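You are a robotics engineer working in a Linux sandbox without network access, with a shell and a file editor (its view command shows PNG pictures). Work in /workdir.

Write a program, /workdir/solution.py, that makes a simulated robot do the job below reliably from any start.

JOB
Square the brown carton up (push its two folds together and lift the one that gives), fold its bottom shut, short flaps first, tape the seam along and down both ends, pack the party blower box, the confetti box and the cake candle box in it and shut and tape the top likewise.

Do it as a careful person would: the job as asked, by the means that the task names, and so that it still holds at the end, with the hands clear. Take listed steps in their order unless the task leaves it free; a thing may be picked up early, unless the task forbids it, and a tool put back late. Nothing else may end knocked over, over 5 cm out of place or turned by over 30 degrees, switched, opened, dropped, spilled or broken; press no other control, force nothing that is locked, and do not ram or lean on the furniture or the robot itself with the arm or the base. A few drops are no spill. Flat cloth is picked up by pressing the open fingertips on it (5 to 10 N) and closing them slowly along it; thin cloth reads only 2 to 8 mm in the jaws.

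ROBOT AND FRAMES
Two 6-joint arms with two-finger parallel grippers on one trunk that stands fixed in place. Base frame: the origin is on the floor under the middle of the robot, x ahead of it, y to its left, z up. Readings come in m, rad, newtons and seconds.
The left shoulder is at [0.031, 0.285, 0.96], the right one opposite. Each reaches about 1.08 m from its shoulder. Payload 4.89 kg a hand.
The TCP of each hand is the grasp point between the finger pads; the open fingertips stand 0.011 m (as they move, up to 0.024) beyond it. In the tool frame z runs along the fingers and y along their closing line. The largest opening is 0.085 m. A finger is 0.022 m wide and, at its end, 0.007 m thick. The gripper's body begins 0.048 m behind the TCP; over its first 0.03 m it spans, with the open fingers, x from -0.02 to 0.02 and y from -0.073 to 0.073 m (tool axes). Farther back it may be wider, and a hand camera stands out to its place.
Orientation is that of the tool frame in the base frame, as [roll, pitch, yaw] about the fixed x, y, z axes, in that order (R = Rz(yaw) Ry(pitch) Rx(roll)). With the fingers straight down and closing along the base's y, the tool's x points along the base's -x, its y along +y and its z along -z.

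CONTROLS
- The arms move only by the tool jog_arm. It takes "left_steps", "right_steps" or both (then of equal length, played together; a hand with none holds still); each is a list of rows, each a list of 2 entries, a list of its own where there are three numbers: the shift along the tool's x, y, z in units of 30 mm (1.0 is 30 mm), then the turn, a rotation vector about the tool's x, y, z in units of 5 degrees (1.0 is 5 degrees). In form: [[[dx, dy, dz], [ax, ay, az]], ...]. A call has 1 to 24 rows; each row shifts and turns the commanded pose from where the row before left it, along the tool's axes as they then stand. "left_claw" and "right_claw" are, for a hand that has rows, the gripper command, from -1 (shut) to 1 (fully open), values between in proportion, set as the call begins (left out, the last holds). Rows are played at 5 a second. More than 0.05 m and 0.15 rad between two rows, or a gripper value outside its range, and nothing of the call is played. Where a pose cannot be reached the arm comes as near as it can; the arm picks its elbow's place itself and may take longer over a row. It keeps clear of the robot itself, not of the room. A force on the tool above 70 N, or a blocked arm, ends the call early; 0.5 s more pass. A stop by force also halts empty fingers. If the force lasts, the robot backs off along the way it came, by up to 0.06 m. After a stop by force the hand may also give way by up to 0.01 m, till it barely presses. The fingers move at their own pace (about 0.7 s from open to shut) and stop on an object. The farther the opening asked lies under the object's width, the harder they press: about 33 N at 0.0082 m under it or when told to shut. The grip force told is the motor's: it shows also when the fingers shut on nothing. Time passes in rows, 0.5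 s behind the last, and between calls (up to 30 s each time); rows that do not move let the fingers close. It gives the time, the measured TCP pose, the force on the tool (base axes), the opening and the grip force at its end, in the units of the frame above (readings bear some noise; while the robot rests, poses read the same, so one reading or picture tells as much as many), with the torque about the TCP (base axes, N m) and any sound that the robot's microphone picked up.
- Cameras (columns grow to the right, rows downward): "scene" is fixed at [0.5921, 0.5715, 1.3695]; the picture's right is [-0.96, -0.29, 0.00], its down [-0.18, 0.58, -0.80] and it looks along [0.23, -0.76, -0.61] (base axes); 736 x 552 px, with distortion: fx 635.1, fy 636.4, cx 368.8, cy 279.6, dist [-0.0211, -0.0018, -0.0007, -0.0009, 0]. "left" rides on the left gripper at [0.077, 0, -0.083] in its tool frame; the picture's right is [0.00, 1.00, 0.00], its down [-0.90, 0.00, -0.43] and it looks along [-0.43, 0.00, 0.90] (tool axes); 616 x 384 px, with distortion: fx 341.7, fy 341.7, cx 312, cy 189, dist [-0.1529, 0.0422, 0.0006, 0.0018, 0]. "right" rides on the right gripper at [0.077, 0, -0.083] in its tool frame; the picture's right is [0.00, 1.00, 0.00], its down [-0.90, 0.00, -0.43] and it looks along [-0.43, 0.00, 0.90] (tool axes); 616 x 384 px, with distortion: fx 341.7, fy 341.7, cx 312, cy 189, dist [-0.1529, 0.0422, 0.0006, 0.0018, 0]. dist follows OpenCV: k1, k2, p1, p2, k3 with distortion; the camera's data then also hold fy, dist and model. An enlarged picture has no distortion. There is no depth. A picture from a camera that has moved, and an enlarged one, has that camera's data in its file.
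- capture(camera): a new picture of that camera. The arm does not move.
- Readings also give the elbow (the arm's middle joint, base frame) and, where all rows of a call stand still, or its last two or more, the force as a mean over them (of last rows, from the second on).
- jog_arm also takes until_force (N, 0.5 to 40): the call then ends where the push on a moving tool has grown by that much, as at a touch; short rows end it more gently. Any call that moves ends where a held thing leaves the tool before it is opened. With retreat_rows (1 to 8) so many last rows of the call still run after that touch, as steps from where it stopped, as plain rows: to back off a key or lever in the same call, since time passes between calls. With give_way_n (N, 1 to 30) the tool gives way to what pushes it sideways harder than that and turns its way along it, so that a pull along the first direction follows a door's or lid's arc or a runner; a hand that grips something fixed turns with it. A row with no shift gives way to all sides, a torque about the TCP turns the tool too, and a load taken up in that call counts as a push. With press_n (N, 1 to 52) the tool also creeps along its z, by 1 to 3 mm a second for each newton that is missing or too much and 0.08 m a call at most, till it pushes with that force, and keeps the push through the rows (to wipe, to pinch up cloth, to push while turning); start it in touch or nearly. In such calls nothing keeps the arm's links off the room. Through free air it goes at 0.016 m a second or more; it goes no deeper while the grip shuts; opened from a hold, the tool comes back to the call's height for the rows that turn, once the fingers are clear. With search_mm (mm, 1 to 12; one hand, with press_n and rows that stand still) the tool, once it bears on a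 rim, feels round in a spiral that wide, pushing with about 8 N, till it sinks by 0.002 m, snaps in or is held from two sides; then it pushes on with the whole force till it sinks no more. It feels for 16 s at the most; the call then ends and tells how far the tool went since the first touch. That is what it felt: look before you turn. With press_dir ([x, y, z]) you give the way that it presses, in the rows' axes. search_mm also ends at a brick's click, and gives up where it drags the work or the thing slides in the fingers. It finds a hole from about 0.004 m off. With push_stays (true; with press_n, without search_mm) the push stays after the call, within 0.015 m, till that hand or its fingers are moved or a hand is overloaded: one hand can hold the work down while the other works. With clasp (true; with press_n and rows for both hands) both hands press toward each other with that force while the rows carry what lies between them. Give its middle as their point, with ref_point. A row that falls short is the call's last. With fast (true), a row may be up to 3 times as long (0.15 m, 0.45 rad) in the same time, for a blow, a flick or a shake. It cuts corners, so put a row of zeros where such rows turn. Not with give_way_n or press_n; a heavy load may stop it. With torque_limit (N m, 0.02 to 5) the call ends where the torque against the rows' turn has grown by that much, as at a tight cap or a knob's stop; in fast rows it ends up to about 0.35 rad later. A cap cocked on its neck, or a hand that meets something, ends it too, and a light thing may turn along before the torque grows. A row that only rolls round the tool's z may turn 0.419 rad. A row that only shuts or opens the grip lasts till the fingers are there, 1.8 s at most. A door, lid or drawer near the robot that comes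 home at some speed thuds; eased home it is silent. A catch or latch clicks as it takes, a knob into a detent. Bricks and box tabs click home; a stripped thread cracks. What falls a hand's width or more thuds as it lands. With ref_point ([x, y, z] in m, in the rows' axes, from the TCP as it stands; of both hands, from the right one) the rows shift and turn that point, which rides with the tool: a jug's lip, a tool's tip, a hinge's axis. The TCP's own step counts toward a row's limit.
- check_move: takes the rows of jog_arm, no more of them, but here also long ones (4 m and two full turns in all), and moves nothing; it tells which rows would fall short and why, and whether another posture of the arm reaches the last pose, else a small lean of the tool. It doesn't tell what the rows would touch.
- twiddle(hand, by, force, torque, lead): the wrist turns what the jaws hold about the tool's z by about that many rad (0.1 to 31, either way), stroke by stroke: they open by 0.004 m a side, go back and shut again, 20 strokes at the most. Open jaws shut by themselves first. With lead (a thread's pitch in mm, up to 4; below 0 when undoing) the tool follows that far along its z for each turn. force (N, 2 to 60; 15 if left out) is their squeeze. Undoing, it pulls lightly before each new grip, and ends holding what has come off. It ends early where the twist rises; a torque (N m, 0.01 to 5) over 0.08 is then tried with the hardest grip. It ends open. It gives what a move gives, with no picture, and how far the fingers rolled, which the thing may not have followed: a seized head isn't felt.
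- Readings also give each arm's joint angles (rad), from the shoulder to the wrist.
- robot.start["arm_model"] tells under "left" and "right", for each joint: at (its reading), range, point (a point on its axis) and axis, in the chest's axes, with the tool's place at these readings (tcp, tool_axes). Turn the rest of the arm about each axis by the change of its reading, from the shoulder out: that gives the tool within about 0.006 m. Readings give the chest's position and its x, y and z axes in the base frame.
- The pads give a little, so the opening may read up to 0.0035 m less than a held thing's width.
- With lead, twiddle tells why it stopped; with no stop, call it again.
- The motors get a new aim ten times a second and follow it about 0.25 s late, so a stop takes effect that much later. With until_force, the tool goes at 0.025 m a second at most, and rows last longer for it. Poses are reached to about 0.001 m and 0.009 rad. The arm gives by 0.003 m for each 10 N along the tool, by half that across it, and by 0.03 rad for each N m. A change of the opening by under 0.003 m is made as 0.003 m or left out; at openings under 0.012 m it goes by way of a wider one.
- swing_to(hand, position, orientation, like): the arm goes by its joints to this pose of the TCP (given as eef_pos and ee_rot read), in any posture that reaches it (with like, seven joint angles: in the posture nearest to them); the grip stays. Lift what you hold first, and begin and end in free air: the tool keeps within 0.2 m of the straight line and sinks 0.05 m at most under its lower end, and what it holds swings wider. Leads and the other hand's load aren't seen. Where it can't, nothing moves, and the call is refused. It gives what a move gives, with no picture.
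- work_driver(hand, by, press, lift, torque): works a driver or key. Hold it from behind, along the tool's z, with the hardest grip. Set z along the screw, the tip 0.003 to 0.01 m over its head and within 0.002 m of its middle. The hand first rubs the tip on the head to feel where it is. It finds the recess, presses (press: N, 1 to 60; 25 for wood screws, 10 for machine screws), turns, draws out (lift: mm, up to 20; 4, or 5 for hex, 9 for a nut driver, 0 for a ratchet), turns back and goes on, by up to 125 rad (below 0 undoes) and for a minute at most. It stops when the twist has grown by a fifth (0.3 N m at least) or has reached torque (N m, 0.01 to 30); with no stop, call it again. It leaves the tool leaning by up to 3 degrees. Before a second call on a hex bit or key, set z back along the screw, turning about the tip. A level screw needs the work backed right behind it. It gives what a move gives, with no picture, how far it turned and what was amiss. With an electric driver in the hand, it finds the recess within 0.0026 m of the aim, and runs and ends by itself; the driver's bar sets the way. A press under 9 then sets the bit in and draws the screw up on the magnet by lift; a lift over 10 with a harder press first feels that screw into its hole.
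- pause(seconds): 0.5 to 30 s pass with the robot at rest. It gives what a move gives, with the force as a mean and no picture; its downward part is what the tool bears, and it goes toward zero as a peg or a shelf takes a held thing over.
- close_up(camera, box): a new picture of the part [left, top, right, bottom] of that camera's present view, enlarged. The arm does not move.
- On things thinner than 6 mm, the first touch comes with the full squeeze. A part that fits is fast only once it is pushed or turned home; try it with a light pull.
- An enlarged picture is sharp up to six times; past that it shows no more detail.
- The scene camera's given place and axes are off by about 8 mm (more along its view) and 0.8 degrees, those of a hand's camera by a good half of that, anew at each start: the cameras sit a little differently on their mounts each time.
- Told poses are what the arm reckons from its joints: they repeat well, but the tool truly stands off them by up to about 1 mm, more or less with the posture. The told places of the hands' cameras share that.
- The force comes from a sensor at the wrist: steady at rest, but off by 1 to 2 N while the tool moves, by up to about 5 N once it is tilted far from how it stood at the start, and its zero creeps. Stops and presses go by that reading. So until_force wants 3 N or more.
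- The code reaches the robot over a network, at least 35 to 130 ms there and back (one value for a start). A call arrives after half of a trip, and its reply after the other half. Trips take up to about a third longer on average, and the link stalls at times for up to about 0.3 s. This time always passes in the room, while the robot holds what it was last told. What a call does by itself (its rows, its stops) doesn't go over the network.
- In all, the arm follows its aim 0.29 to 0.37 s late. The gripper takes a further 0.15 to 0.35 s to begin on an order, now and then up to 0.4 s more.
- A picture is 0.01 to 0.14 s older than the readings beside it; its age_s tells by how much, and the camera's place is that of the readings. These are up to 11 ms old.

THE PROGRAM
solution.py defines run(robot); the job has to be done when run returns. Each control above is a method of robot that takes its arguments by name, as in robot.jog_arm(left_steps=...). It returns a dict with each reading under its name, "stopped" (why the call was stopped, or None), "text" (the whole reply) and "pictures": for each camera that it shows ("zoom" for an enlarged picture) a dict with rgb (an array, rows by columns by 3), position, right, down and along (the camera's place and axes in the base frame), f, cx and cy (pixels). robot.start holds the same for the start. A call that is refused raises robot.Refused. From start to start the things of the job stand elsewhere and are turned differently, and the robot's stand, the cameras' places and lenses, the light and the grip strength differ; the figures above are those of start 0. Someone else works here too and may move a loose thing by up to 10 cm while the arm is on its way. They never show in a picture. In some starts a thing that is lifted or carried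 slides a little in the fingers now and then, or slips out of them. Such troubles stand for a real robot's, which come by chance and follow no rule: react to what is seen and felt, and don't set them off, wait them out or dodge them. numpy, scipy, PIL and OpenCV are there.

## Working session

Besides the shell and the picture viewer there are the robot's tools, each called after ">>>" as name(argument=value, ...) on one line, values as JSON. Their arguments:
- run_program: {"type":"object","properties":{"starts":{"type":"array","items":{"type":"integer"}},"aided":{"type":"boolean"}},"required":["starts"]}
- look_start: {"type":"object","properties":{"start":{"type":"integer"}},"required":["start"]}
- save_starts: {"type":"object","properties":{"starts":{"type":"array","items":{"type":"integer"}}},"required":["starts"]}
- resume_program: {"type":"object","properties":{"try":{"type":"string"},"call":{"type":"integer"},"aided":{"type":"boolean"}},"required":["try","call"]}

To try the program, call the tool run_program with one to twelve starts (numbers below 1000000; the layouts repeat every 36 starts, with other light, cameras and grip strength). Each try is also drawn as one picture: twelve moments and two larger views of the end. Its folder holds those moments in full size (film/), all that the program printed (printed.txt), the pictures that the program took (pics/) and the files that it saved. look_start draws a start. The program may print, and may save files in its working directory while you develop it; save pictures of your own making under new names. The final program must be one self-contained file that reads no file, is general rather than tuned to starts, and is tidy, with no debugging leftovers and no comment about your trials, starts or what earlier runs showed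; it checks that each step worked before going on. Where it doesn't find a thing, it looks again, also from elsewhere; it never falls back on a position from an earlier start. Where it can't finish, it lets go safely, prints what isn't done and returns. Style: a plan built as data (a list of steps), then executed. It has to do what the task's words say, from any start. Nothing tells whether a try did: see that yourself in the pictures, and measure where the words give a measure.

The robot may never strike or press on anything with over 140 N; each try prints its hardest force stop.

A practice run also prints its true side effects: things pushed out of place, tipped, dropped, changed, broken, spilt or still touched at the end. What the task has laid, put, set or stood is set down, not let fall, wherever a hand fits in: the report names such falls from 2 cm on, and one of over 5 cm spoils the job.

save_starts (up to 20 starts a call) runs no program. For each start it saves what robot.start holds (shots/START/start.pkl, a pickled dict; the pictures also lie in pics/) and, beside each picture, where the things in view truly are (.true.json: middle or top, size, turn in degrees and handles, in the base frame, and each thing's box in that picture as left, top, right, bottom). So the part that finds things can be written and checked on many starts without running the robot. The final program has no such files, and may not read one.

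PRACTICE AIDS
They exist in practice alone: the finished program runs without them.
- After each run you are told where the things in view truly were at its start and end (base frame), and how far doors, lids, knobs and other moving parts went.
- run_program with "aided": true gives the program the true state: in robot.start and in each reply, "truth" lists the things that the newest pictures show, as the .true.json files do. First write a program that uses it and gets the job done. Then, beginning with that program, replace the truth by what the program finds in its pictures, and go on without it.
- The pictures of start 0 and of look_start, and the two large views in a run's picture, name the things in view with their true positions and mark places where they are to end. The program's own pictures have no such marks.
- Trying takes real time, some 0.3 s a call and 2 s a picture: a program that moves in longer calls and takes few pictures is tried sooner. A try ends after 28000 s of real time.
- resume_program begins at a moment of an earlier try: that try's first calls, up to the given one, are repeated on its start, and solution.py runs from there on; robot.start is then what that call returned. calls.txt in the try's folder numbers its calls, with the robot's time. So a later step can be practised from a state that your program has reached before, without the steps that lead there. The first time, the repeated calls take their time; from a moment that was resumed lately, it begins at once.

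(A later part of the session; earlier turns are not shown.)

```bash
cd /workdir; ls; ls dev runs; cat dev/lib0.py dev/lib1.py
```

```text
dev
pics
runs
shots
solution.py
start0
v
dev:
dr.py
dry.py
e1.py
last.sh
lay2.py
lay3.py
layouts.py
lib0.py
lib1.py
mont.py
old_long.py
old_stand.py
show.sh
vis.py
zm.sh

runs:
003_start9
004_start9
005_start9
006_start9
007_start9
008_start9
009_start9
010_start9
011_start9
012_start9
013_start9
014_start9
015_start9
016_start9
017_start9
018_start9
019_start9
020_start9
021_start9
022_start9
023_start9
024_start9
025_start9
026_start9
027_start9
028_start9
029_start9
030_start9
031_start9
032_start9
033_start9
034_start9
035_start9
036_start9
037_start9
import numpy as np, cv2, time
from scipy.spatial.transform import Rotation as Rot
np.set_printoptions(precision=4, suppress=True, linewidth=200)
def unit(v):
    v=np.asarray(v,float); return v/np.linalg.norm(v)
def frame(z,y=None,x=None):
    z=unit(z)
    if y is not None:
        y=np.asarray(y,float); y=unit(y-z*(y@z)); x=np.cross(y,z)
    else:
        x=np.asarray(x,float); x=unit(x-z*(x@z)); y=np.cross(z,x)
    return np.column_stack([x,y,z])
class Bot:
    def __init__(s,robot):
        s.r=robot; s.last=robot.start
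    def pose(s,h):
        return np.array(s.last[h+'_eef_pos']),Rot.from_euler('xyz',s.last[h+'_ee_rot']).as_matrix()
    def show(s,tag=''):
        l=s.last
        print(tag,'t=%.1f'%l['time'],l.get('stopped'))
        for h in('left','right'):
            print('   ',h,l[h+'_eef_pos'],l[h+'_ee_rot'],'F',l[h+'_wrist_force'],'T',l[h+'_torque'],'w',l[h+'_grip_width'],l[h+'_gripper_force'])
    def goto(s,step=0.04,ang=0.13,claws={},opts={},**t):
        n=1;P={}
        for h,(p,R) in t.items():
            p0,R0=s.pose(h)
            rv=Rot.from_matrix(R0.T@R).as_rotvec()
            n=max(n,int(np.ceil(np.linalg.norm(p-p0)/step)),int(np.ceil(np.linalg.norm(rv)/ang)))
            P[h]=(p0,R0,np.array(p)-p0,rv)
        rows={}
        for h,(p0,R0,d,rv) in P.items():
            rows[h]=[[((R0@Rot.from_rotvec(rv*i/n).as_matrix()).T@d/n/0.03).tolist(),(np.degrees(rv)/n/5).tolist()] for i in range(n)]
        for k in range(0,n,24):
            a={h+'_steps':rows[h][k:k+24] for h in rows}
            a.update({h+'_claw':c for h,c in claws.items()})
            s.last=s.r.jog_arm(**a,**opts)
            if s.last['stopped']: break
        return s.last
def proj(pic,P):
    P=np.atleast_2d(P)-pic['position']
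    x=P@pic['right']/(P@pic['along']); y=P@pic['down']/(P@pic['along'])
    if pic.get('dist') is not None:
        k1,k2,p1,p2,k3=pic['dist']; r=x*x+y*y; g=1+k1*r+k2*r*r+k3*r**3
        x,y=x*g+2*p1*x*y+p2*(r+2*x*x), y*g+p1*(r+2*y*y)+2*p2*x*y
    return np.column_stack([pic['cx']+pic['f']*x,pic['cy']+pic.get('fy',pic['f'])*y])
def zoom(b,cam,P,half):
    pic=b.r.capture(camera=cam)['pictures'][cam]
    u,v=proj(pic,np.array(P))[0]
    H,W=pic['rgb'].shape[:2]
    box=[max(0,u-half),max(0,v-half*H/W),min(W,u+half),min(H,v+half*H/W)]
    return b.r.close_up(camera=cam,box=[int(x) for x in box])
def lookat(P,eye,up):
    # tool pose whose camera sits at eye and looks at P; picture right = up
    a=unit(np.array(P)-eye); r=unit(np.array(up)-a*(np.array(up)@a)); d=np.cross(a,r)
    Ct=np.column_stack([[0,1,0],[-0.903,0,-0.43],[-0.43,0,0.903]])
    R=Rot.from_matrix(np.column_stack([r,d,a])@Ct.T).as_matrix()
    return np.array(eye)-R@np.array([0.077,0,-0.083]),R
def rotm(v): return Rot.from_rotvec(v).as_matrix()
class Arm:
    def __init__(s,start,h):
        m=start['arm_model'][h]; c=np.array(start['chest position'])
        k=[0,1,3,4,5,6]
        s.at=np.array(m['at'])[k]; s.rng=np.array(m['range'])[k]
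        s.pt=np.array(m['point'])[k]+c; s.ax=np.array([unit(m['axis'][i]) for i in k])
        s.tcp=np.array(m['tcp'])+c; s.R=Rot.from_matrix(np.array(m['tool_axes']).T).as_matrix()
    def fk(s,q):
        R=np.eye(3); t=np.zeros(3); pts=[];axs=[]
        for i in range(6):
            pts.append(R@s.pt[i]+t); axs.append(R@s.ax[i])
            Ri=cv2.Rodrigues(s.ax[i]*(q[i]-s.at[i]))[0]
            t=t+R@(s.pt[i]-Ri@s.pt[i]); R=R@Ri
        return R@s.tcp+t,R@s.R,np.array(pts),np.array(axs)
    def ik(s,p,R,q,it=40):
        q=np.array(q,float)
        for _ in range(it):
            p0,R0,pts,axs=s.fk(q)
            e=np.r_[p-p0,0.3*cv2.Rodrigues(R@R0.T)[0].ravel()]
            if np.linalg.norm(e)<2e-4: return q,True
            J=np.vstack([np.cross(axs,p0-pts).T,0.3*axs.T])
            d=J.T@np.linalg.solve(J@J.T+1e-4*np.eye(6),e)
            q=np.clip(q+d*min(1,0.4/np.abs(d).max()),s.rng[:,0],s.rng[:,1])
        return q,False
def truth(b,cam='scene',pic=True):
    if pic: r=b.r.capture(camera=cam)
    else: r=b.last
    T={t['name']:t for t in r.get('truth',[])}
    out=[]
    for n,t in T.items():
        if n=='brown carton' or n=='red tape gun': out.append('%s %s yaw %s tilt %s'%(n,t['centre'],t['yaw'],t['tilt']))
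        elif 'now' in t: out.append('%s %.0f'%(''.join(w[0] for w in n.split()[2:]),t['now']))
    print('  T:',' | '.join(sorted(out)))
    return T
def interp(a,b,t):
    return a[0]+(np.array(b[0])-a[0])*t, a[1]@rotm(Rot.from_matrix(a[1].T@b[1]).as_rotvec()*t)
class Bot2(Bot):
    def __init__(s,robot):
        super().__init__(robot); s.cmd={h:s.pose(h) for h in('left','right')}
    def path(s,step=0.04,ang=0.13,claws={},opts={},hold=0,**t):
        # t: hand -> list of poses (equal length)
        t={h:(v if isinstance(v,list) else [v]) for h,v in t.items()}
        seq={h:[s.cmd[h]] for h in t}
        for k in range(len(next(iter(t.values())))):
            n=1
            for h in t:
                a=seq[h][-1];g=t[h][k]
                n=max(n,int(np.ceil(np.linalg.norm(np.array(g[0])-a[0])/step-1e-6)),int(np.ceil(Rot.from_matrix(a[1].T@g[1]).magnitude()/ang-1e-6)))
            for h in t:
                a=seq[h][-1]
                seq[h]+=[interp(a,t[h][k],(i+1)/n) for i in range(n)]
        for h in t: seq[h]+=[seq[h][-1]]*hold
        rows={h:[[(a[1].T@(g[0]-a[0])/0.03).tolist(),(np.degrees(Rot.from_matrix(a[1].T@g[1]).as_rotvec())/5).tolist()] for a,g in zip(q,q[1:])] for h,q in seq.items()}
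        N=len(next(iter(rows.values())))
        for k in range(0,N,24):
            a={h+'_steps':rows[h][k:k+24] for h in rows}
            a.update({h+'_claw':c for h,c in claws.items()})
            s.last=s.r.jog_arm(**a,**opts)
            for h in t: s.cmd[h]=seq[h][min(k+24,N)]
            if 'short' in s.last['text'] and not s.last['stopped']:
                print('SHORT',s.last['text'][:400]); s.last['stopped']='short'
            if s.last['stopped'] or 'press_n' in opts:
                for h in (s.cmd if s.last['stopped'] else t): s.cmd[h]=s.pose(h)
                if s.last['stopped']: break
        return s.last
    def line(s,tag=''):
        l=s.last
        print(tag,'t=%.1f'%l['time'],l.get('stopped') or '',' '.join('%s %s err %s F%s T%s w%.4f'%(h[0].upper(),l[h+'_eef_pos'],np.round(1000*(s.pose(h)[0]-s.cmd[h][0]),1),l[h+'_wrist_force'],l[h+'_torque'],l[h+'_grip_width']) for h in('left','right')))
def tipz(w): return 0.011+0.013*(1-(w/0.085)**2)
def at(tip,R,off): return np.array(tip,float)-R@np.array(off,float),R
def sd(a): return np.sin(np.radians(a))
def cd(a): return np.cos(np.radians(a))
import builtins
_log=open('log.txt','w')
def print(*a):
    s=' '.join(str(x) for x in a).replace('the force on the tool changed by as much as was asked; the commanded pose now lies on the row\'s line, as far along as the tool got','touch')
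    _log.write(s+'\n'); _log.flush()
GRIP=np.array([-0.1875,0.033,0.0]); GT=np.diag([1.,-1,-1])
def gun_tool(c,G): return np.array(c,float)+G@GRIP, G@GT
def gunR(lean,Z=(-1,0,0)):
    # handle upright, leaning forward (along travel) by lean degrees
    Z=unit(Z); X=np.array([0,0,-1.]); G=np.column_stack([X,np.cross(Z,X),Z])
    return G@rotm([0,0,np.radians(lean)])
PHI=45
GRIP=np.array([-0.195,0.033,0.0]); GT=rotm([0,-np.radians(PHI),0])@np.diag([1.,-1,-1])
Z=np.array([0,0,1.])
def Rz(a): return rotm([0,0,np.radians(a)])
def Ry(a): return rotm([0,np.radians(a),0])
def Rx(a): return rotm([np.radians(a),0,0])
DOWN=frame([0,0,-1],y=[0,1,0])
def claw(w): return w/0.0425-1
def W(F,pose): return F[0]+F[1]@np.array(pose[0],float),F[1]@pose[1]
def lying(T):
    t=T['brown carton']; th=T['brown carton left wall']['now'] if 'brown carton left wall' in T else 180-T['brown carton back wall']['now']
    return (np.array(t['centre']),Rz(t['yaw']+90)),th
def flap_grip(side,th,back=0,s=0.075,p=0):
    w=np.array([0,-cd(th),sd(th)]); z=np.array([cd(p),0,0])-sd(p)*w
    R=frame(z,x=-w)
    return np.array([-0.113,0.11*side,0])+s*w-back*z,R
def J(b): print("   q",np.round(b.last["left_joint angles"],2),np.round(b.last["right_joint angles"],2))
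def tag(b,t):
    if DRY(b): b.r.tag=t
def DRY(b): return type(b.r).__name__=='Dry'
def hinge_pose(o,ax,a,pose):
    R=rotm(unit(ax)*np.radians(a)); return o+R@(pose[0]-o),R@pose[1]
def push_pose(out,half,zh,phi,r,tau,along=0,side=0):
    """closed fingertip on the outer face of a flap folded by phi; out = outward unit vector in carton frame"""
    out=np.array(out,float); h=np.cross(Z,out)
    d=-out*sd(phi)+Z*cd(phi); n=out*cd(phi)+Z*sd(phi)
    R=frame(-Z-out*np.tan(np.radians(tau))-h*np.tan(np.radians(side)),x=out)
    tip=out*half+Z*zh+h*along+r*d+n*(0.002+0.010*abs(n@R[:,0])+0.006*abs(n@R[:,1]))
    return at(tip,R,[0,0,0.024])
def off(pose,v): return pose[0]+np.array(v,float),pose[1]
def seq(L): return {h:[x[h] for x in L] for h in L[0]}
def TR(b,*a):
    if not DRY(b): return truth(b,*a)
def walls(T): print([(n[13:],t['centre']) for n,t in T.items() if 'wall' in n or n=='brown carton'])
class Gun:
    def __init__(s,b,F): s.b=b; s.F=F
    def G(s,t,z,lean,f=0): return W(s.F,gun_tool([f,t,z],gunR(lean)))
    def tip(s):
        p,R=s.b.pose('right'); return np.round(s.F[1].T@(p-R@GT.T@GRIP-s.F[0]),4)
    def st(s,n):
        l=s.b.last; R=s.F[1].T
        print(n,'t=%.1f'%l['time'],(l['stopped'] or '')[:30],s.tip(),'FR',np.round(R@l['right_wrist_force'],1),'FL',np.round(R@l['left_wrist_force'],1),l['right_grip_width'],l['left_eef_pos'][2],l['text'][l['text'].find('ound'):][:80] if 'ound' in l['text'] else '')
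```

```bash
cd /workdir; cat dev/old_stand.py dev/old_long.py; cat dev/dry.py
```

```text
def square(b):
    w=0.05; c=claw(w); tz=tipz(w)
    tag(b,'drag')
    b.path(right=([0.78,-0.26,0.785],DOWN),left=([0.6,0.15,1.0],DOWN),claws=dict(right=c,left=c))
    b.path(right=([0.78,-0.26,0.76 if not DRY(b) else 0.773],DOWN),opts=dict(until_force=4),step=0.004); p=b.pose('right')[0]
    b.path(right=(p-[0,0,0.005],DOWN),hold=1)
    b.path(right=(p+[0,-0.034,-0.005],DOWN),step=0.015,hold=1)
    b.path(right=(p+[0,-0.034,0.05],DOWN))
    F,th=lying(truth(b)) if not DRY(b) else ((np.array([0.78,-0.215,0.742]),np.eye(3)),2)
    RL=frame([0,0,-1],x=[0,1,0]); RR=frame([0,0,-1],x=[0,-1,0])
    def L(y,tilt=0,z=0): R=Rx(-tilt)@RL; return W(F,at([0,y,z],R,[0,0,tz]))
    def Rr(y,z=0): return W(F,at([0,y,z],RR,[0,0,tz]))
    yl,yr=0.11+0.011+0.012,-0.26-0.011-0.008
    tag(b,'square')
    b.path(left=L(yl,0,0.08),right=Rr(yr,0.08))
    b.path(left=L(yl),right=Rr(yr),step=0.02,hold=1)
    b.path(left=L(yl-(0.04 if not DRY(b) else 0.02)),opts=dict(until_force=6),step=0.004)
    yl=(F[1].T@(b.pose('left')[0]-F[0]))[1]; yr=(F[1].T@(b.pose('right')[0]-F[0]))[1]
    def pose(th,f):
        e=f*0.00038; d=0.15*(1-cd(th)); a=min(d,0.07); tilt=np.clip(th-45,0,38)
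        return L(yl-a-e,tilt,0.011*sd(tilt)),Rr(yr+(d-a)+e,0.15*(sd(th)-sd(2)))
    for grp in ([(2,42)],[(4,42),(7,30),(11,20),(18,12),(30,6)],[(37,5),(45,4),(52,3),(60,2),(67,2),(75,1),(82,1),(90,0),(97,0)]):
        P=[pose(*g) for g in grp]
        b.path(left=[q[0] for q in P],right=[q[1] for q in P],step=0.008,ang=0.06)
    pl,Rl=b.cmd['left']; pr,Rr_=b.cmd['right']
    b.path(right=[(pr+[0,-0.04,-0.004],Rr_),(pr+[0,-0.09,-0.02],Rr_),(pr+[0,-0.14,-0.04],Rr_),(pr+[0,-0.16,0.08],Rr_)],step=0.015)
    b.path(left=[(pl+[0,0.02,0.01],Rl),(pl+[0,0.08,0.15],Rl),([0.6,0.15,1.05],DOWN)]); b.line('off')
def run(robot):
    b=Bot2(robot)
    square(b)
    F,th=lying(truth(b)) if not DRY(b) else ((np.array([0.78,-0.29,0.742]),np.eye(3)),40)
    tag(b,'pinch')
    roof=np.array([0,-0.15*cd(th),0.15*sd(th)])
    def G(back): return roof+[-0.115-back,0,0.006],Ry(25)@frame([1,0,0],x=[0,-1,0])
    g=W(F,G(0.06))
    b.path(right=[(g[0]+[0,0,0.15],Ry(25)@g[1]),g],claws=dict(right=claw(0.055))); b.line('pre'); J(b)
    b.path(right=W(F,G(0)),step=0.02); b.line('in')
    b.path(right=b.cmd['right'],claws=dict(right=-1),hold=4); b.line('grip'); truth(b) if not DRY(b) else 0
    tag(b,'stand')
    p0,R0=b.cmd['right']; p1=np.array([0.78+0.055,-0.245,0.74+0.127+0.115+0.015])
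    P=[(p0+(p1-p0)*[k*k,k*k,np.sin(k*np.pi/2)]+[0,0,0.02*np.sin(np.pi*k)],Ry(65*k)@R0) for k in np.linspace(0,1,13)[1:]]
    for i in range(0,12,4):
        b.path(right=P[i:i+4],ang=0.08); b.line('up'); truth(b) if not DRY(b) else 0
    b.path(right=(p1-[0,0,0.015],P[-1][1]),step=0.004); b.line('down'); truth(b) if not DRY(b) else 0
    b.path(right=b.cmd['right'],claws=dict(right=claw(0.04)),hold=4)
    b.path(right=(p1+[0,-0.0,0.06],P[-1][1])); b.line('free')
    if not DRY(b):
        T=truth(b); print([(n,t['centre']) for n,t in T.items() if 'wall' in n or n=='brown carton'])
def run(robot):
    b=Bot2(robot)
    F0=(np.array([0.775,-0.195,0.74]),Rz(1.5)); F=(np.array([0.76,-0.21,0.74]),Rz(60))
    tag(b,'turn')
    g=(np.array([0.0765,0,0.235]),frame([0,0,-1],x=[0,-1,0]))
    b.path(left=([0.6,0.15,1.05],DOWN),right=W(F0,off(g,[0,0,0.06])),claws=dict(right=claw(0.05)))
    b.path(right=W(F0,g)); b.path(right=b.cmd['right'],claws=dict(right=-1),hold=4)
    b.path(right=[W(interp(F0,F,k),off(g,[0,0,0.002])) for k in np.linspace(0,1,12)]+[W(F,g)],ang=0.08)
    b.path(right=b.cmd['right'],claws=dict(right=claw(0.05)),hold=4); b.path(right=W(F,off(g,[0,0,0.06]))); T=TR(b)
    if T: walls(T)
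    tag(b,'long')
    def S(phi,v=(0,0,0),r=0.05): return dict(left=W(F,off(push_pose([1,0,0],0.0765,0.177,phi,r,25,0,30),v)),right=W(F,off(push_pose([-1,0,0],0.0765,0.177,phi,r,25),np.array(v)*[-1,1,1])))
    b.path(right=S(0,(0.02,0,0.08))['right'],claws=dict(right=-1))
    b.path(left=S(0,(0.02,0,0.05))['left'],claws=dict(left=-1)); b.line()
    b.path(**S(0,(0.02,0,0))); b.line()
    a=0
    for top in(15,30,60,90):
        b.path(**seq([S(p) for p in np.arange(a,top+1,5)]),hold=2); b.line('fold %d'%top); TR(b); a=top
    b.path(**S(90,(0,0,-0.003)),hold=3); b.line('more'); TR(b)
    b.path(**seq([S(p) for p in (75,60,45,30)]+[S(30,(0.04,0,0.06))])); T=TR(b)
    if T: walls(T)
    tag(b,'hold')
    b.path(right=([0.65,-0.5,1.1],DOWN))
    def H(z,w,t=0.07): return W(F,at([0,t,0.177+z+0.002+0.007],frame([0,-sd(40),-cd(40)],x=[0,1,0]),[0,0,tipz(w)]))
    b.path(left=[off(H(0.12,0.075),[0,0,0])],claws=dict(left=claw(0.075))); b.line(); J(b)
    b.path(left=H(0.03,0.075),step=0.01); b.line('hold1'); TR(b)
    b.path(left=H(0.0,0.05),step=0.005,claws=dict(left=claw(0.05)),hold=2); b.line('hold2'); TR(b)
    b.path(left=H(-0.005,0.05),step=0.005,hold=2); b.line('hold3'); TR(b)
    if not DRY(b): zoom(b,'scene',F[0]+[0,0,0.15],110); robot.capture(camera='left')
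"""kinematic stand-in for the robot: IK + clearance checks, no physics"""
import numpy as np, pickle, cv2
from scipy.spatial.transform import Rotation as Rot
def unit(v): v=np.asarray(v,float); return v/np.linalg.norm(v)
class KArm:
    def __init__(s,start,h):
        m=start['arm_model'][h]; c=np.array(start['chest position']); k=[0,1,3,4,5,6]
        s.at=np.array(m['at'])[k]; s.rng=np.array(m['range'])[k]
        s.pt=np.array(m['point'])[k]+c; s.ax=np.array([unit(m['axis'][i]) for i in k])
        s.tcp=np.array(m['tcp'])+c; s.R=Rot.from_matrix(np.array(m['tool_axes']).T).as_matrix(); s.q=s.at.copy()
    def fk(s,q):
        R=np.eye(3); t=np.zeros(3); pts=[];axs=[]
        for i in range(6):
            pts.append(R@s.pt[i]+t); axs.append(R@s.ax[i])
            Ri=cv2.Rodrigues(s.ax[i]*(q[i]-s.at[i]))[0]
            t=t+R@(s.pt[i]-Ri@s.pt[i]); R=R@Ri
        return R@s.tcp+t,R@s.R,np.array(pts),np.array(axs)
    def ik(s,p,R,q,it=30):
        q=np.array(q,float)
        for _ in range(it):
            p0,R0,pts,axs=s.fk(q)
            e=np.r_[p-p0,0.3*cv2.Rodrigues(R@R0.T)[0].ravel()]
            if np.linalg.norm(e)<2e-4: return q,0
            J=np.vstack([np.cross(axs,p0-pts).T,0.3*axs.T])
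            d=J.T@np.linalg.solve(J@J.T+1e-4*np.eye(6),e)
            q=np.clip(q+d*min(1,0.4/np.abs(d).max()),s.rng[:,0],s.rng[:,1])
        return q,np.linalg.norm(e)
    def spheres(s,q,w):
        p,R,P,A=s.fk(q); z=R[:,2]; W2=p-0.242*z; lat=unit(P[1]-P[0]); out=[]
        def cap(a,b,r,n,tag):
            for k in np.linspace(0,1,n): out.append((*(a+(b-a)*k),r,tag))
        cap(P[1],P[2]+0.131*lat,0.055,7,0); cap(P[2]+0.02*lat,P[2]+0.14*lat,0.058,3,0)
        cap(P[2],P[3],0.04,10,1); cap(P[3]-0.02*lat,P[4],0.042,5,2)
        u=unit(W2-P[4]); cap(P[4]-0.015*u,W2,0.042,4,2); cap(W2-0.02*z,p-0.11*z,0.04,6,3)
        T=lambda *v:p+R@np.array(v)
        cap(T(0.03,0,-0.12),T(0.085,0,-0.098),0.018,4,4); cap(T(-0.04,0,-0.11),T(-0.04,0,-0.095),0.017,2,4)
        tip=0.011+0.013*(1-(w/0.085)**2)
        for g in(1,-1):
            cap(T(0,g*0.02,-0.08),T(0,g*(0.042+0.013*min(1,w/0.05)),-0.062),0.019,3,4)
            cap(T(0,g*(w/2+0.012),tip-0.045),T(0,g*(w/2+0.004),tip-0.009),0.009,4,5)
        return np.array(out)
def boxdist(S,c,R,half):
    d=np.abs((S[:,:3]-c)@R)-half
    return np.linalg.norm(np.maximum(d,0),axis=1)+np.minimum(d.max(1),0)-S[:,3]
class Dry:
    class Refused(Exception): pass
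    def __init__(s,start,edge=0.6,boxes=()):
        s.start=dict(start); s.arm={h:KArm(start,h) for h in('left','right')}; s.w=dict(left=0.085,right=0.085)
        s.cmd={h:s.arm[h].fk(s.arm[h].q)[:2] for h in s.arm}; s.t=0; s.edge=edge; s.tag=''; s.worst={}; s.boxes=list(boxes); s.calls=0
        s.start.update(s.read())
    def read(s):
        d=dict(time=s.t,stopped=None,text='',pictures={},truth=[])
        for h,a in s.arm.items():
            p,R=s.cmd[h]; q=a.q
            d.update({h+'_eef_pos':list(p),h+'_ee_rot':list(Rot.from_matrix(R).as_euler('xyz')),h+'_wrist_force':[0,0,0],h+'_torque':[0,0,0],h+'_grip_width':s.w[h],h+'_gripper_force':0,h+'_joint angles':[q[0],q[1],0,*q[2:]]})
        return d
    def note(s,k,v):
        w=s.worst.setdefault(s.tag,{}); w[k]=min(w.get(k,9),v)
    def check(s):
        S={}
        for h,a in s.arm.items():
            q,e=a.ik(*s.cmd[h],a.q); H=h[0]
            s.note(H+'ik',-e); s.note(H+'jump',0.6-np.abs(q-a.q).max()); a.q=q
            s.note(H+'lim',np.minimum(q-a.rng[:,0],a.rng[:,1]-q)[[0,1,3,4,5]].min()); s.note(H+'elb',min(q[2],2.86-q[2])); s.note(H+'sing',abs(np.sin(q[4])))
            X=S[h]=a.spheres(q,s.w[h]); I=np.eye(3)
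            s.note(H+'tab',boxdist(X[X[:,4]<5],[s.edge+0.35,-0.1,0.69],I,[0.35,0.8,0.05]).min())
            s.note(H+'stand',boxdist(X[X[:,4]>0],[0.02,0,0.4],I,[0.17,0.56,0.41]).min())
            s.note(H+'own',(np.linalg.norm(X[X[:,4]>=3][:,None,:3]-X[X[:,4]<=1][None,:,:3],axis=2)-X[X[:,4]>=3][:,None,3]-X[X[:,4]<=1][None,:,3]).min())
            for n,c,R,half in s.boxes: s.note(H+n,boxdist(X[X[:,4]<5],np.array(c),R,np.array(half)).min())
        A,B=S['left'],S['right']
        s.note('arms',(np.linalg.norm(A[:,None,:3]-B[None,:,:3],axis=2)-A[:,None,3]-B[None,:,3]).min())
    def jog_arm(s,**k):
        rows={h:k[h+'_steps'] for h in s.arm if k.get(h+'_steps')}; s.calls+=1
        for h in rows:
            if k.get(h+'_claw') is not None: s.w[h]=0.0425*(k[h+'_claw']+1)
        for i in range(len(next(iter(rows.values())))):
            for h in rows:
                p,R=s.cmd[h]; d,r=rows[h][i]
                s.cmd[h]=(p+R@np.array(d)*0.03,R@Rot.from_rotvec(np.radians(r)*5).as_matrix())
            s.check(); s.t+=0.2
        s.t+=0.6
        return s.read()
    def pause(s,seconds): s.t+=seconds; return s.read()
    LIM=dict(ik=-1e-9,jump=0,lim=0.12,elb=0.3,sing=0.3,tab=0.01,stand=0.04,own=0.015,arms=0.03)
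    def report(s,pre=''):
        n=0
        for tag,w in s.worst.items():
            bad=['%s %.3f'%(k,v) for k,v in w.items() if v<s.LIM.get(k if k=='arms' else k[1:],0.008)]
            if bad: print(pre,tag,':',', '.join(bad)); n+=1
        return n
```

View /workdir/start0/pics/000_scene.png

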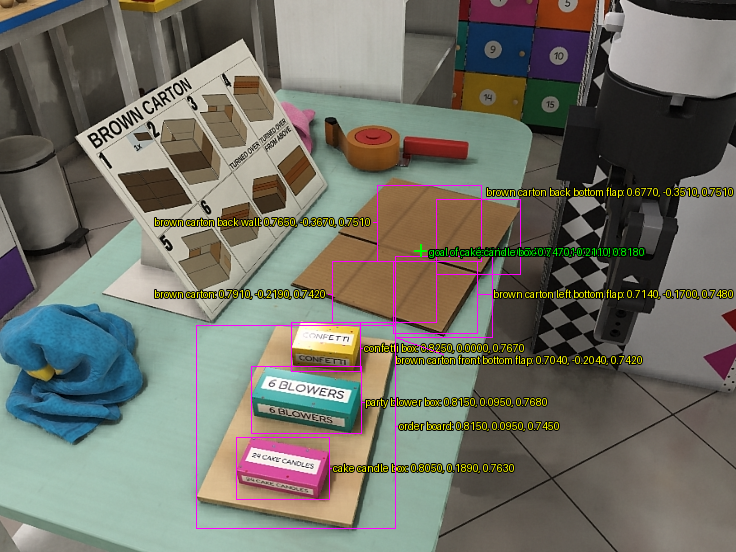

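```bash
cd /workdir; cat dev/e1.py; cat dev/layouts.py dev/lay3.py dev/vis.py dev/zm.sh dev/show.sh dev/last.sh dev/mont.py; python3 dev/lay3.py
```

```text
def run(robot):
    b=Bot2(robot)
    F=(np.array([0.753,-0.221,0.74]),Rz(60)); g=Gun(b,F); G=g.G; st=g.st
    def P(*v): return F[0]+F[1]@np.array(v)
    b.path(left=off(b.cmd['left'],[0,0,-0.008]),hold=2); st('l')
    for lean,t in((0,-0.117),(0,-0.114),(0,-0.111),(-17,-0.116),(-17,-0.112)):
        tag(b,str(lean))
        b.path(right=G(-0.14,0.125,lean),hold=1)
        b.path(right=G(t,0.125,lean),step=0.005,hold=3); st('press')
        b.path(right=G(t,0.14,lean),step=0.005,hold=2); st('roll')
        b.path(right=[G(-0.14,0.15,lean),G(-0.14,0.23,5)])
        if not DRY(b): zoom(b,'scene',P(0,-0.12,0.2),60)
    TR(b)
import json,pickle,numpy as np,cv2
def things(s):
    T={}
    for c in ['scene','left','right']:
        for t in json.load(open(f'/workdir/shots/{s}/pics/000_{c}.true.json'))['things']: T[t['name']]=t
    return T
def start(s): return pickle.load(open(f'/workdir/shots/{s}/start.pkl','rb'))
from layouts import *
import collections
sizes=collections.defaultdict(set)
for s in range(36):
    T=things(s); o=[]
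    for n,k in(('brown carton','C'),('red tape gun','G'),('order board','B'),('party blower box','b'),('confetti box','c'),('cake candle box','k'),('carton leaflet','L')):
        if n in T:
            t=T[n]; o.append('%s(%.2f,%.2f,%d)'%(k,*t['centre'][:2],t['yaw'])); sizes[n].add(tuple(t['size']))
        else: o.append(k+'?')
    for n,t in T.items():
        if not any(w in n for w in('carton','gun','board',' box')): o.append('%s(%.2f,%.2f)'%(n.split()[-1][:6],*t['centre'][:2]))
    print(s,' '.join(o))
print(dict(sizes))
import json,numpy as np,cv2
from PIL import Image
def load(png):
    d=json.load(open(png[:-4]+'.json'))
    for k in('position','right','down','along'): d[k]=np.array(d[k])
    d['rgb']=np.array(Image.open(png).convert('RGB'))
    return d
def proj(pic,P):
    P=np.atleast_2d(P)-pic['position']
    x=P@pic['right']/(P@pic['along']); y=P@pic['down']/(P@pic['along'])
    if pic.get('dist') is not None:
        k1,k2,p1,p2,k3=pic['dist']; r=x*x+y*y; g=1+k1*r+k2*r*r+k3*r**3
        x,y=x*g+2*p1*x*y+p2*(r+2*x*x), y*g+p1*(r+2*y*y)+2*p2*x*y
    return np.column_stack([pic['cx']+pic['f']*x,pic['cy']+pic.get('fy',pic['f'])*y])
def rect(pic,o,u,v,ur,vr,res,grid=0.01):
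    us=np.arange(ur[0],ur[1],res); vs=np.arange(vr[0],vr[1],res)
    U,V=np.meshgrid(us,vs)
    P=np.array(o)+U.reshape(-1,1)*np.array(u)+V.reshape(-1,1)*np.array(v)
    q=proj(pic,P).astype(np.float32).reshape(*U.shape,2)
    im=cv2.remap(pic['rgb'],q[...,0],q[...,1],cv2.INTER_CUBIC)
    if grid:
        ov=im.copy()
        for k in range(int(np.ceil(ur[0]/grid)),int(ur[1]/grid)+1):
            x=int(round((k*grid-ur[0])/res)); cv2.line(ov,(x,0),(x,im.shape[0]),(0,255,255) if k%5==0 else (255,255,255),1)
            if k%5==0: cv2.putText(im,'%d'%round(k*grid*1000),(x+2,12),0,0.4,(255,255,0),1);cv2.putText(ov,'%d'%round(k*grid*1000),(x+2,12),0,0.4,(255,255,0),1)
        for k in range(int(np.ceil(vr[0]/grid)),int(vr[1]/grid)+1):
            y=int(round((k*grid-vr[0])/res)); cv2.line(ov,(0,y),(im.shape[1],y),(0,255,255) if k%5==0 else (255,255,255),1)
            if k%5==0: cv2.putText(im,'%d'%round(k*grid*1000),(2,y-2),0,0.4,(255,255,0),1);cv2.putText(ov,'%d'%round(k*grid*1000),(2,y-2),0,0.4,(255,255,0),1)
        im=cv2.addWeighted(im,0.7,ov,0.3,0)
    return im
cd $(sh /workdir/dev/last.sh)/pics; rm -f /workdir/v/a.jpg; python3 /workdir/dev/mont.py /workdir/v/a.jpg ${1:-3} ${2:-600} $(ls *${3:-zoom}.png | sed -n "${4:-1,99p}")
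cd $(sh /workdir/dev/last.sh); cut -c1-400 log.txt | sed 's/brown carton/C/; s/ [a-z][tb]f -*0 |//g'
ls -d /workdir/runs/*/ | sort -t/ -k4 -n | tail -1
import sys
from PIL import Image,ImageDraw
def mont(files,out,cols=3,w=616):
    ims=[Image.open(f).convert('RGB') for f in files]
    ims=[i.resize((w,int(i.height*w/i.width)),Image.LANCZOS) for i in ims]
    h=max(i.height for i in ims); rows=(len(ims)+cols-1)//cols
    M=Image.new('RGB',(cols*w,rows*h))
    for k,(i,f) in enumerate(zip(ims,files)):
        ImageDraw.Draw(i).text((4,4),f.split('/')[-1],fill=(255,255,0))
        M.paste(i,((k%cols)*w,(k//cols)*h))
    M.save(out,quality=90)
if __name__=='__main__':
    mont(sys.argv[4:],sys.argv[1],int(sys.argv[2]),int(sys.argv[3]))
0 C(0.79,-0.22,-100) G? B(0.81,0.10,-174) b(0.81,0.10,-176) c(0.82,0.00,-172) k(0.81,0.19,-176) L?
1 C(0.75,-0.07,-108) G(0.78,-0.53,-5) B(0.80,0.23,-21) b(0.80,0.23,-23) c(0.83,0.32,-19) k(0.76,0.15,-23) L?
2 C(0.83,-0.17,-101) G? B(0.82,0.14,-177) b(0.82,0.14,-178) c(0.83,0.04,-174) k(0.81,0.23,-178) L?
3 C(0.72,-0.21,-70) G? B(0.86,0.12,167) b(0.86,0.12,166) c(0.84,0.03,170) k(0.88,0.21,166) L?
4 C(0.72,-0.09,-95) G(0.77,-0.51,14) B(0.80,0.20,-8) b(0.80,0.20,-10) c(0.81,0.29,-6) k(0.78,0.10,-10) L?
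5 C(0.82,-0.09,-97) G? B(0.89,0.20,141) b(0.89,0.20,140) c(0.83,0.13,144) k(0.95,0.28,140) L?
6 C(0.79,-0.17,-90) G? B(0.73,0.14,-153) b(0.73,0.14,-155) c(0.77,0.06,-151) k(0.69,0.23,-155) L?
7 C(0.78,-0.23,-90) G(0.79,-0.63,0) B(0.72,0.07,-156) b(0.72,0.07,-157) c(0.76,-0.02,-154) k(0.68,0.15,-157) L?
8 C? G? B(0.85,0.10,-29) b(0.85,0.10,-31) c(0.90,0.18,-27) k(0.80,0.02,-31) L?
9 C(0.78,-0.18,-90) G(0.79,-0.58,0) B(0.71,0.10,-3) b(0.71,0.10,-5) c(0.72,0.19,-1) k(0.71,0.00,-5) L?
10 C(0.78,-0.15,-88) G? B? b(0.80,0.16,42) c(0.73,0.23,46) k(0.86,0.09,42) L?
11 C(0.74,-0.20,-102) G(0.79,-0.60,-18) B(0.78,0.06,76) b(0.78,0.06,74) c(0.69,0.09,78) k(0.87,0.04,74) L?
12 C(0.83,-0.13,-89) G(0.83,-0.56,-25) B(0.79,0.17,138) b(0.79,0.17,136) c(0.72,0.10,140) k(0.85,0.24,136) L?
13 C(0.82,-0.06,-93) G(0.79,-0.43,0) B(0.75,0.28,155) b(0.75,0.28,153) c(0.71,0.19,157) k(0.79,0.36,153) L?
14 C(0.74,-0.19,-98) G? B(0.75,0.12,-179) b(0.75,0.12,180) c(0.75,0.02,-176) k(0.75,0.21,180) L?
15 C(0.87,-0.14,-115) G? B(0.90,0.19,-95) b(0.90,0.19,-97) c(0.99,0.18,-93) k(0.80,0.20,-97) L?
16 C(0.82,-0.14,-98) G(0.78,-0.53,-4) B(0.73,0.15,-14) b(0.73,0.15,-15) c(0.76,0.25,-11) k(0.71,0.06,-15) L?
17 C(0.82,-0.03,-105) G? B? b(0.80,0.27,-158) c(0.84,0.19,-154) k(0.76,0.36,-158) L?
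18 C(0.79,-0.17,-83) G? B(0.79,0.14,17) b(0.79,0.14,16) c(0.76,0.23,20) k(0.81,0.05,16) L?
19 C(0.77,-0.06,-109) G? B(0.81,0.23,-80) b(0.81,0.23,-81) c(0.90,0.24,-77) k(0.71,0.21,-81) L?
20 C(0.74,-0.21,-103) G(0.82,-0.59,14) B(0.76,0.07,-93) b(0.76,0.07,-95) c(0.85,0.06,-91) k(0.66,0.07,-95) L?
21 C(0.75,-0.23,-107) G? B(0.80,0.13,12) b(0.80,0.13,10) c(0.78,0.23,14) k(0.81,0.04,10) L?
22 C(0.78,-0.20,-79) G? B? b(0.83,0.12,163) c(0.80,0.03,167) k(0.85,0.21,163) L?
23 C(0.84,-0.21,-98) G(0.85,-0.58,4) B? b(0.85,0.10,126) c(0.77,0.04,130) k(0.92,0.16,126) L?
24 C(0.82,-0.20,-115) G? B(0.81,0.14,-55) b(0.81,0.14,-56) c(0.88,0.19,-52) k(0.73,0.08,-56) L?
25 C(0.73,-0.20,-102) G? B(0.76,0.09,179) b(0.76,0.09,178) c(0.76,-0.01,-178) k(0.76,0.18,178) L?
26 C(0.73,-0.12,-75) G? B(0.72,0.20,-30) b(0.72,0.20,-32) c(0.77,0.28,-28) k(0.68,0.12,-32) L?
27 C(0.75,-0.16,-109) G? B? b(0.81,0.18,57) c(0.73,0.23,61) k(0.89,0.13,57) L?
28 C(0.82,-0.18,-82) G(0.79,-0.53,7) B(0.77,0.21,2) b(0.77,0.21,0) c(0.77,0.31,4) k(0.77,0.12,0) L?
29 C(0.88,-0.23,-90) G(0.89,-0.63,0) B(0.88,0.04,-108) b(0.88,0.04,-110) c(0.97,0.01,-106) k(0.79,0.07,-110) L?
30 C(0.88,-0.12,-103) G(0.85,-0.50,16) B(0.81,0.21,-30) b(0.81,0.21,-32) c(0.86,0.29,-28) k(0.76,0.12,-32) L?
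31 C(0.78,-0.18,-90) G? B(0.72,0.09,-175) b(0.72,0.09,-176) c(0.73,-0.01,-172) k(0.71,0.18,-176) L?
32 C(0.76,-0.20,-79) G? B(0.76,0.09,5) b(0.76,0.09,4) c(0.75,0.18,8) k(0.77,-0.01,4) L?
33 C(0.84,-0.02,-83) G(0.84,-0.46,2) B(0.86,0.26,72) b(0.86,0.26,70) c(0.77,0.29,74) k(0.95,0.23,70) L?
34 C(0.80,-0.11,-97) G(0.82,-0.46,-18) B(0.78,0.20,-23) b(0.78,0.20,-25) c(0.82,0.28,-21) k(0.75,0.11,-25) L?
35 C(0.76,-0.24,-86) G(0.81,-0.64,11) B(0.76,0.06,19) b(0.76,0.06,17) c(0.73,0.15,21) k(0.79,-0.04,17) L?
{'brown carton': {(0.22, 0.101, 0.004)}, 'order board': {(0.17, 0.28, 0.011)}, 'party blower box': {(0.12, 0.05, 0.035)}, 'confetti box': {(0.08, 0.052, 0.032)}, 'cake candle box': {(0.09, 0.045, 0.024)}, 'red tape gun': {(0.307, 0.125, 0.058)}}
```

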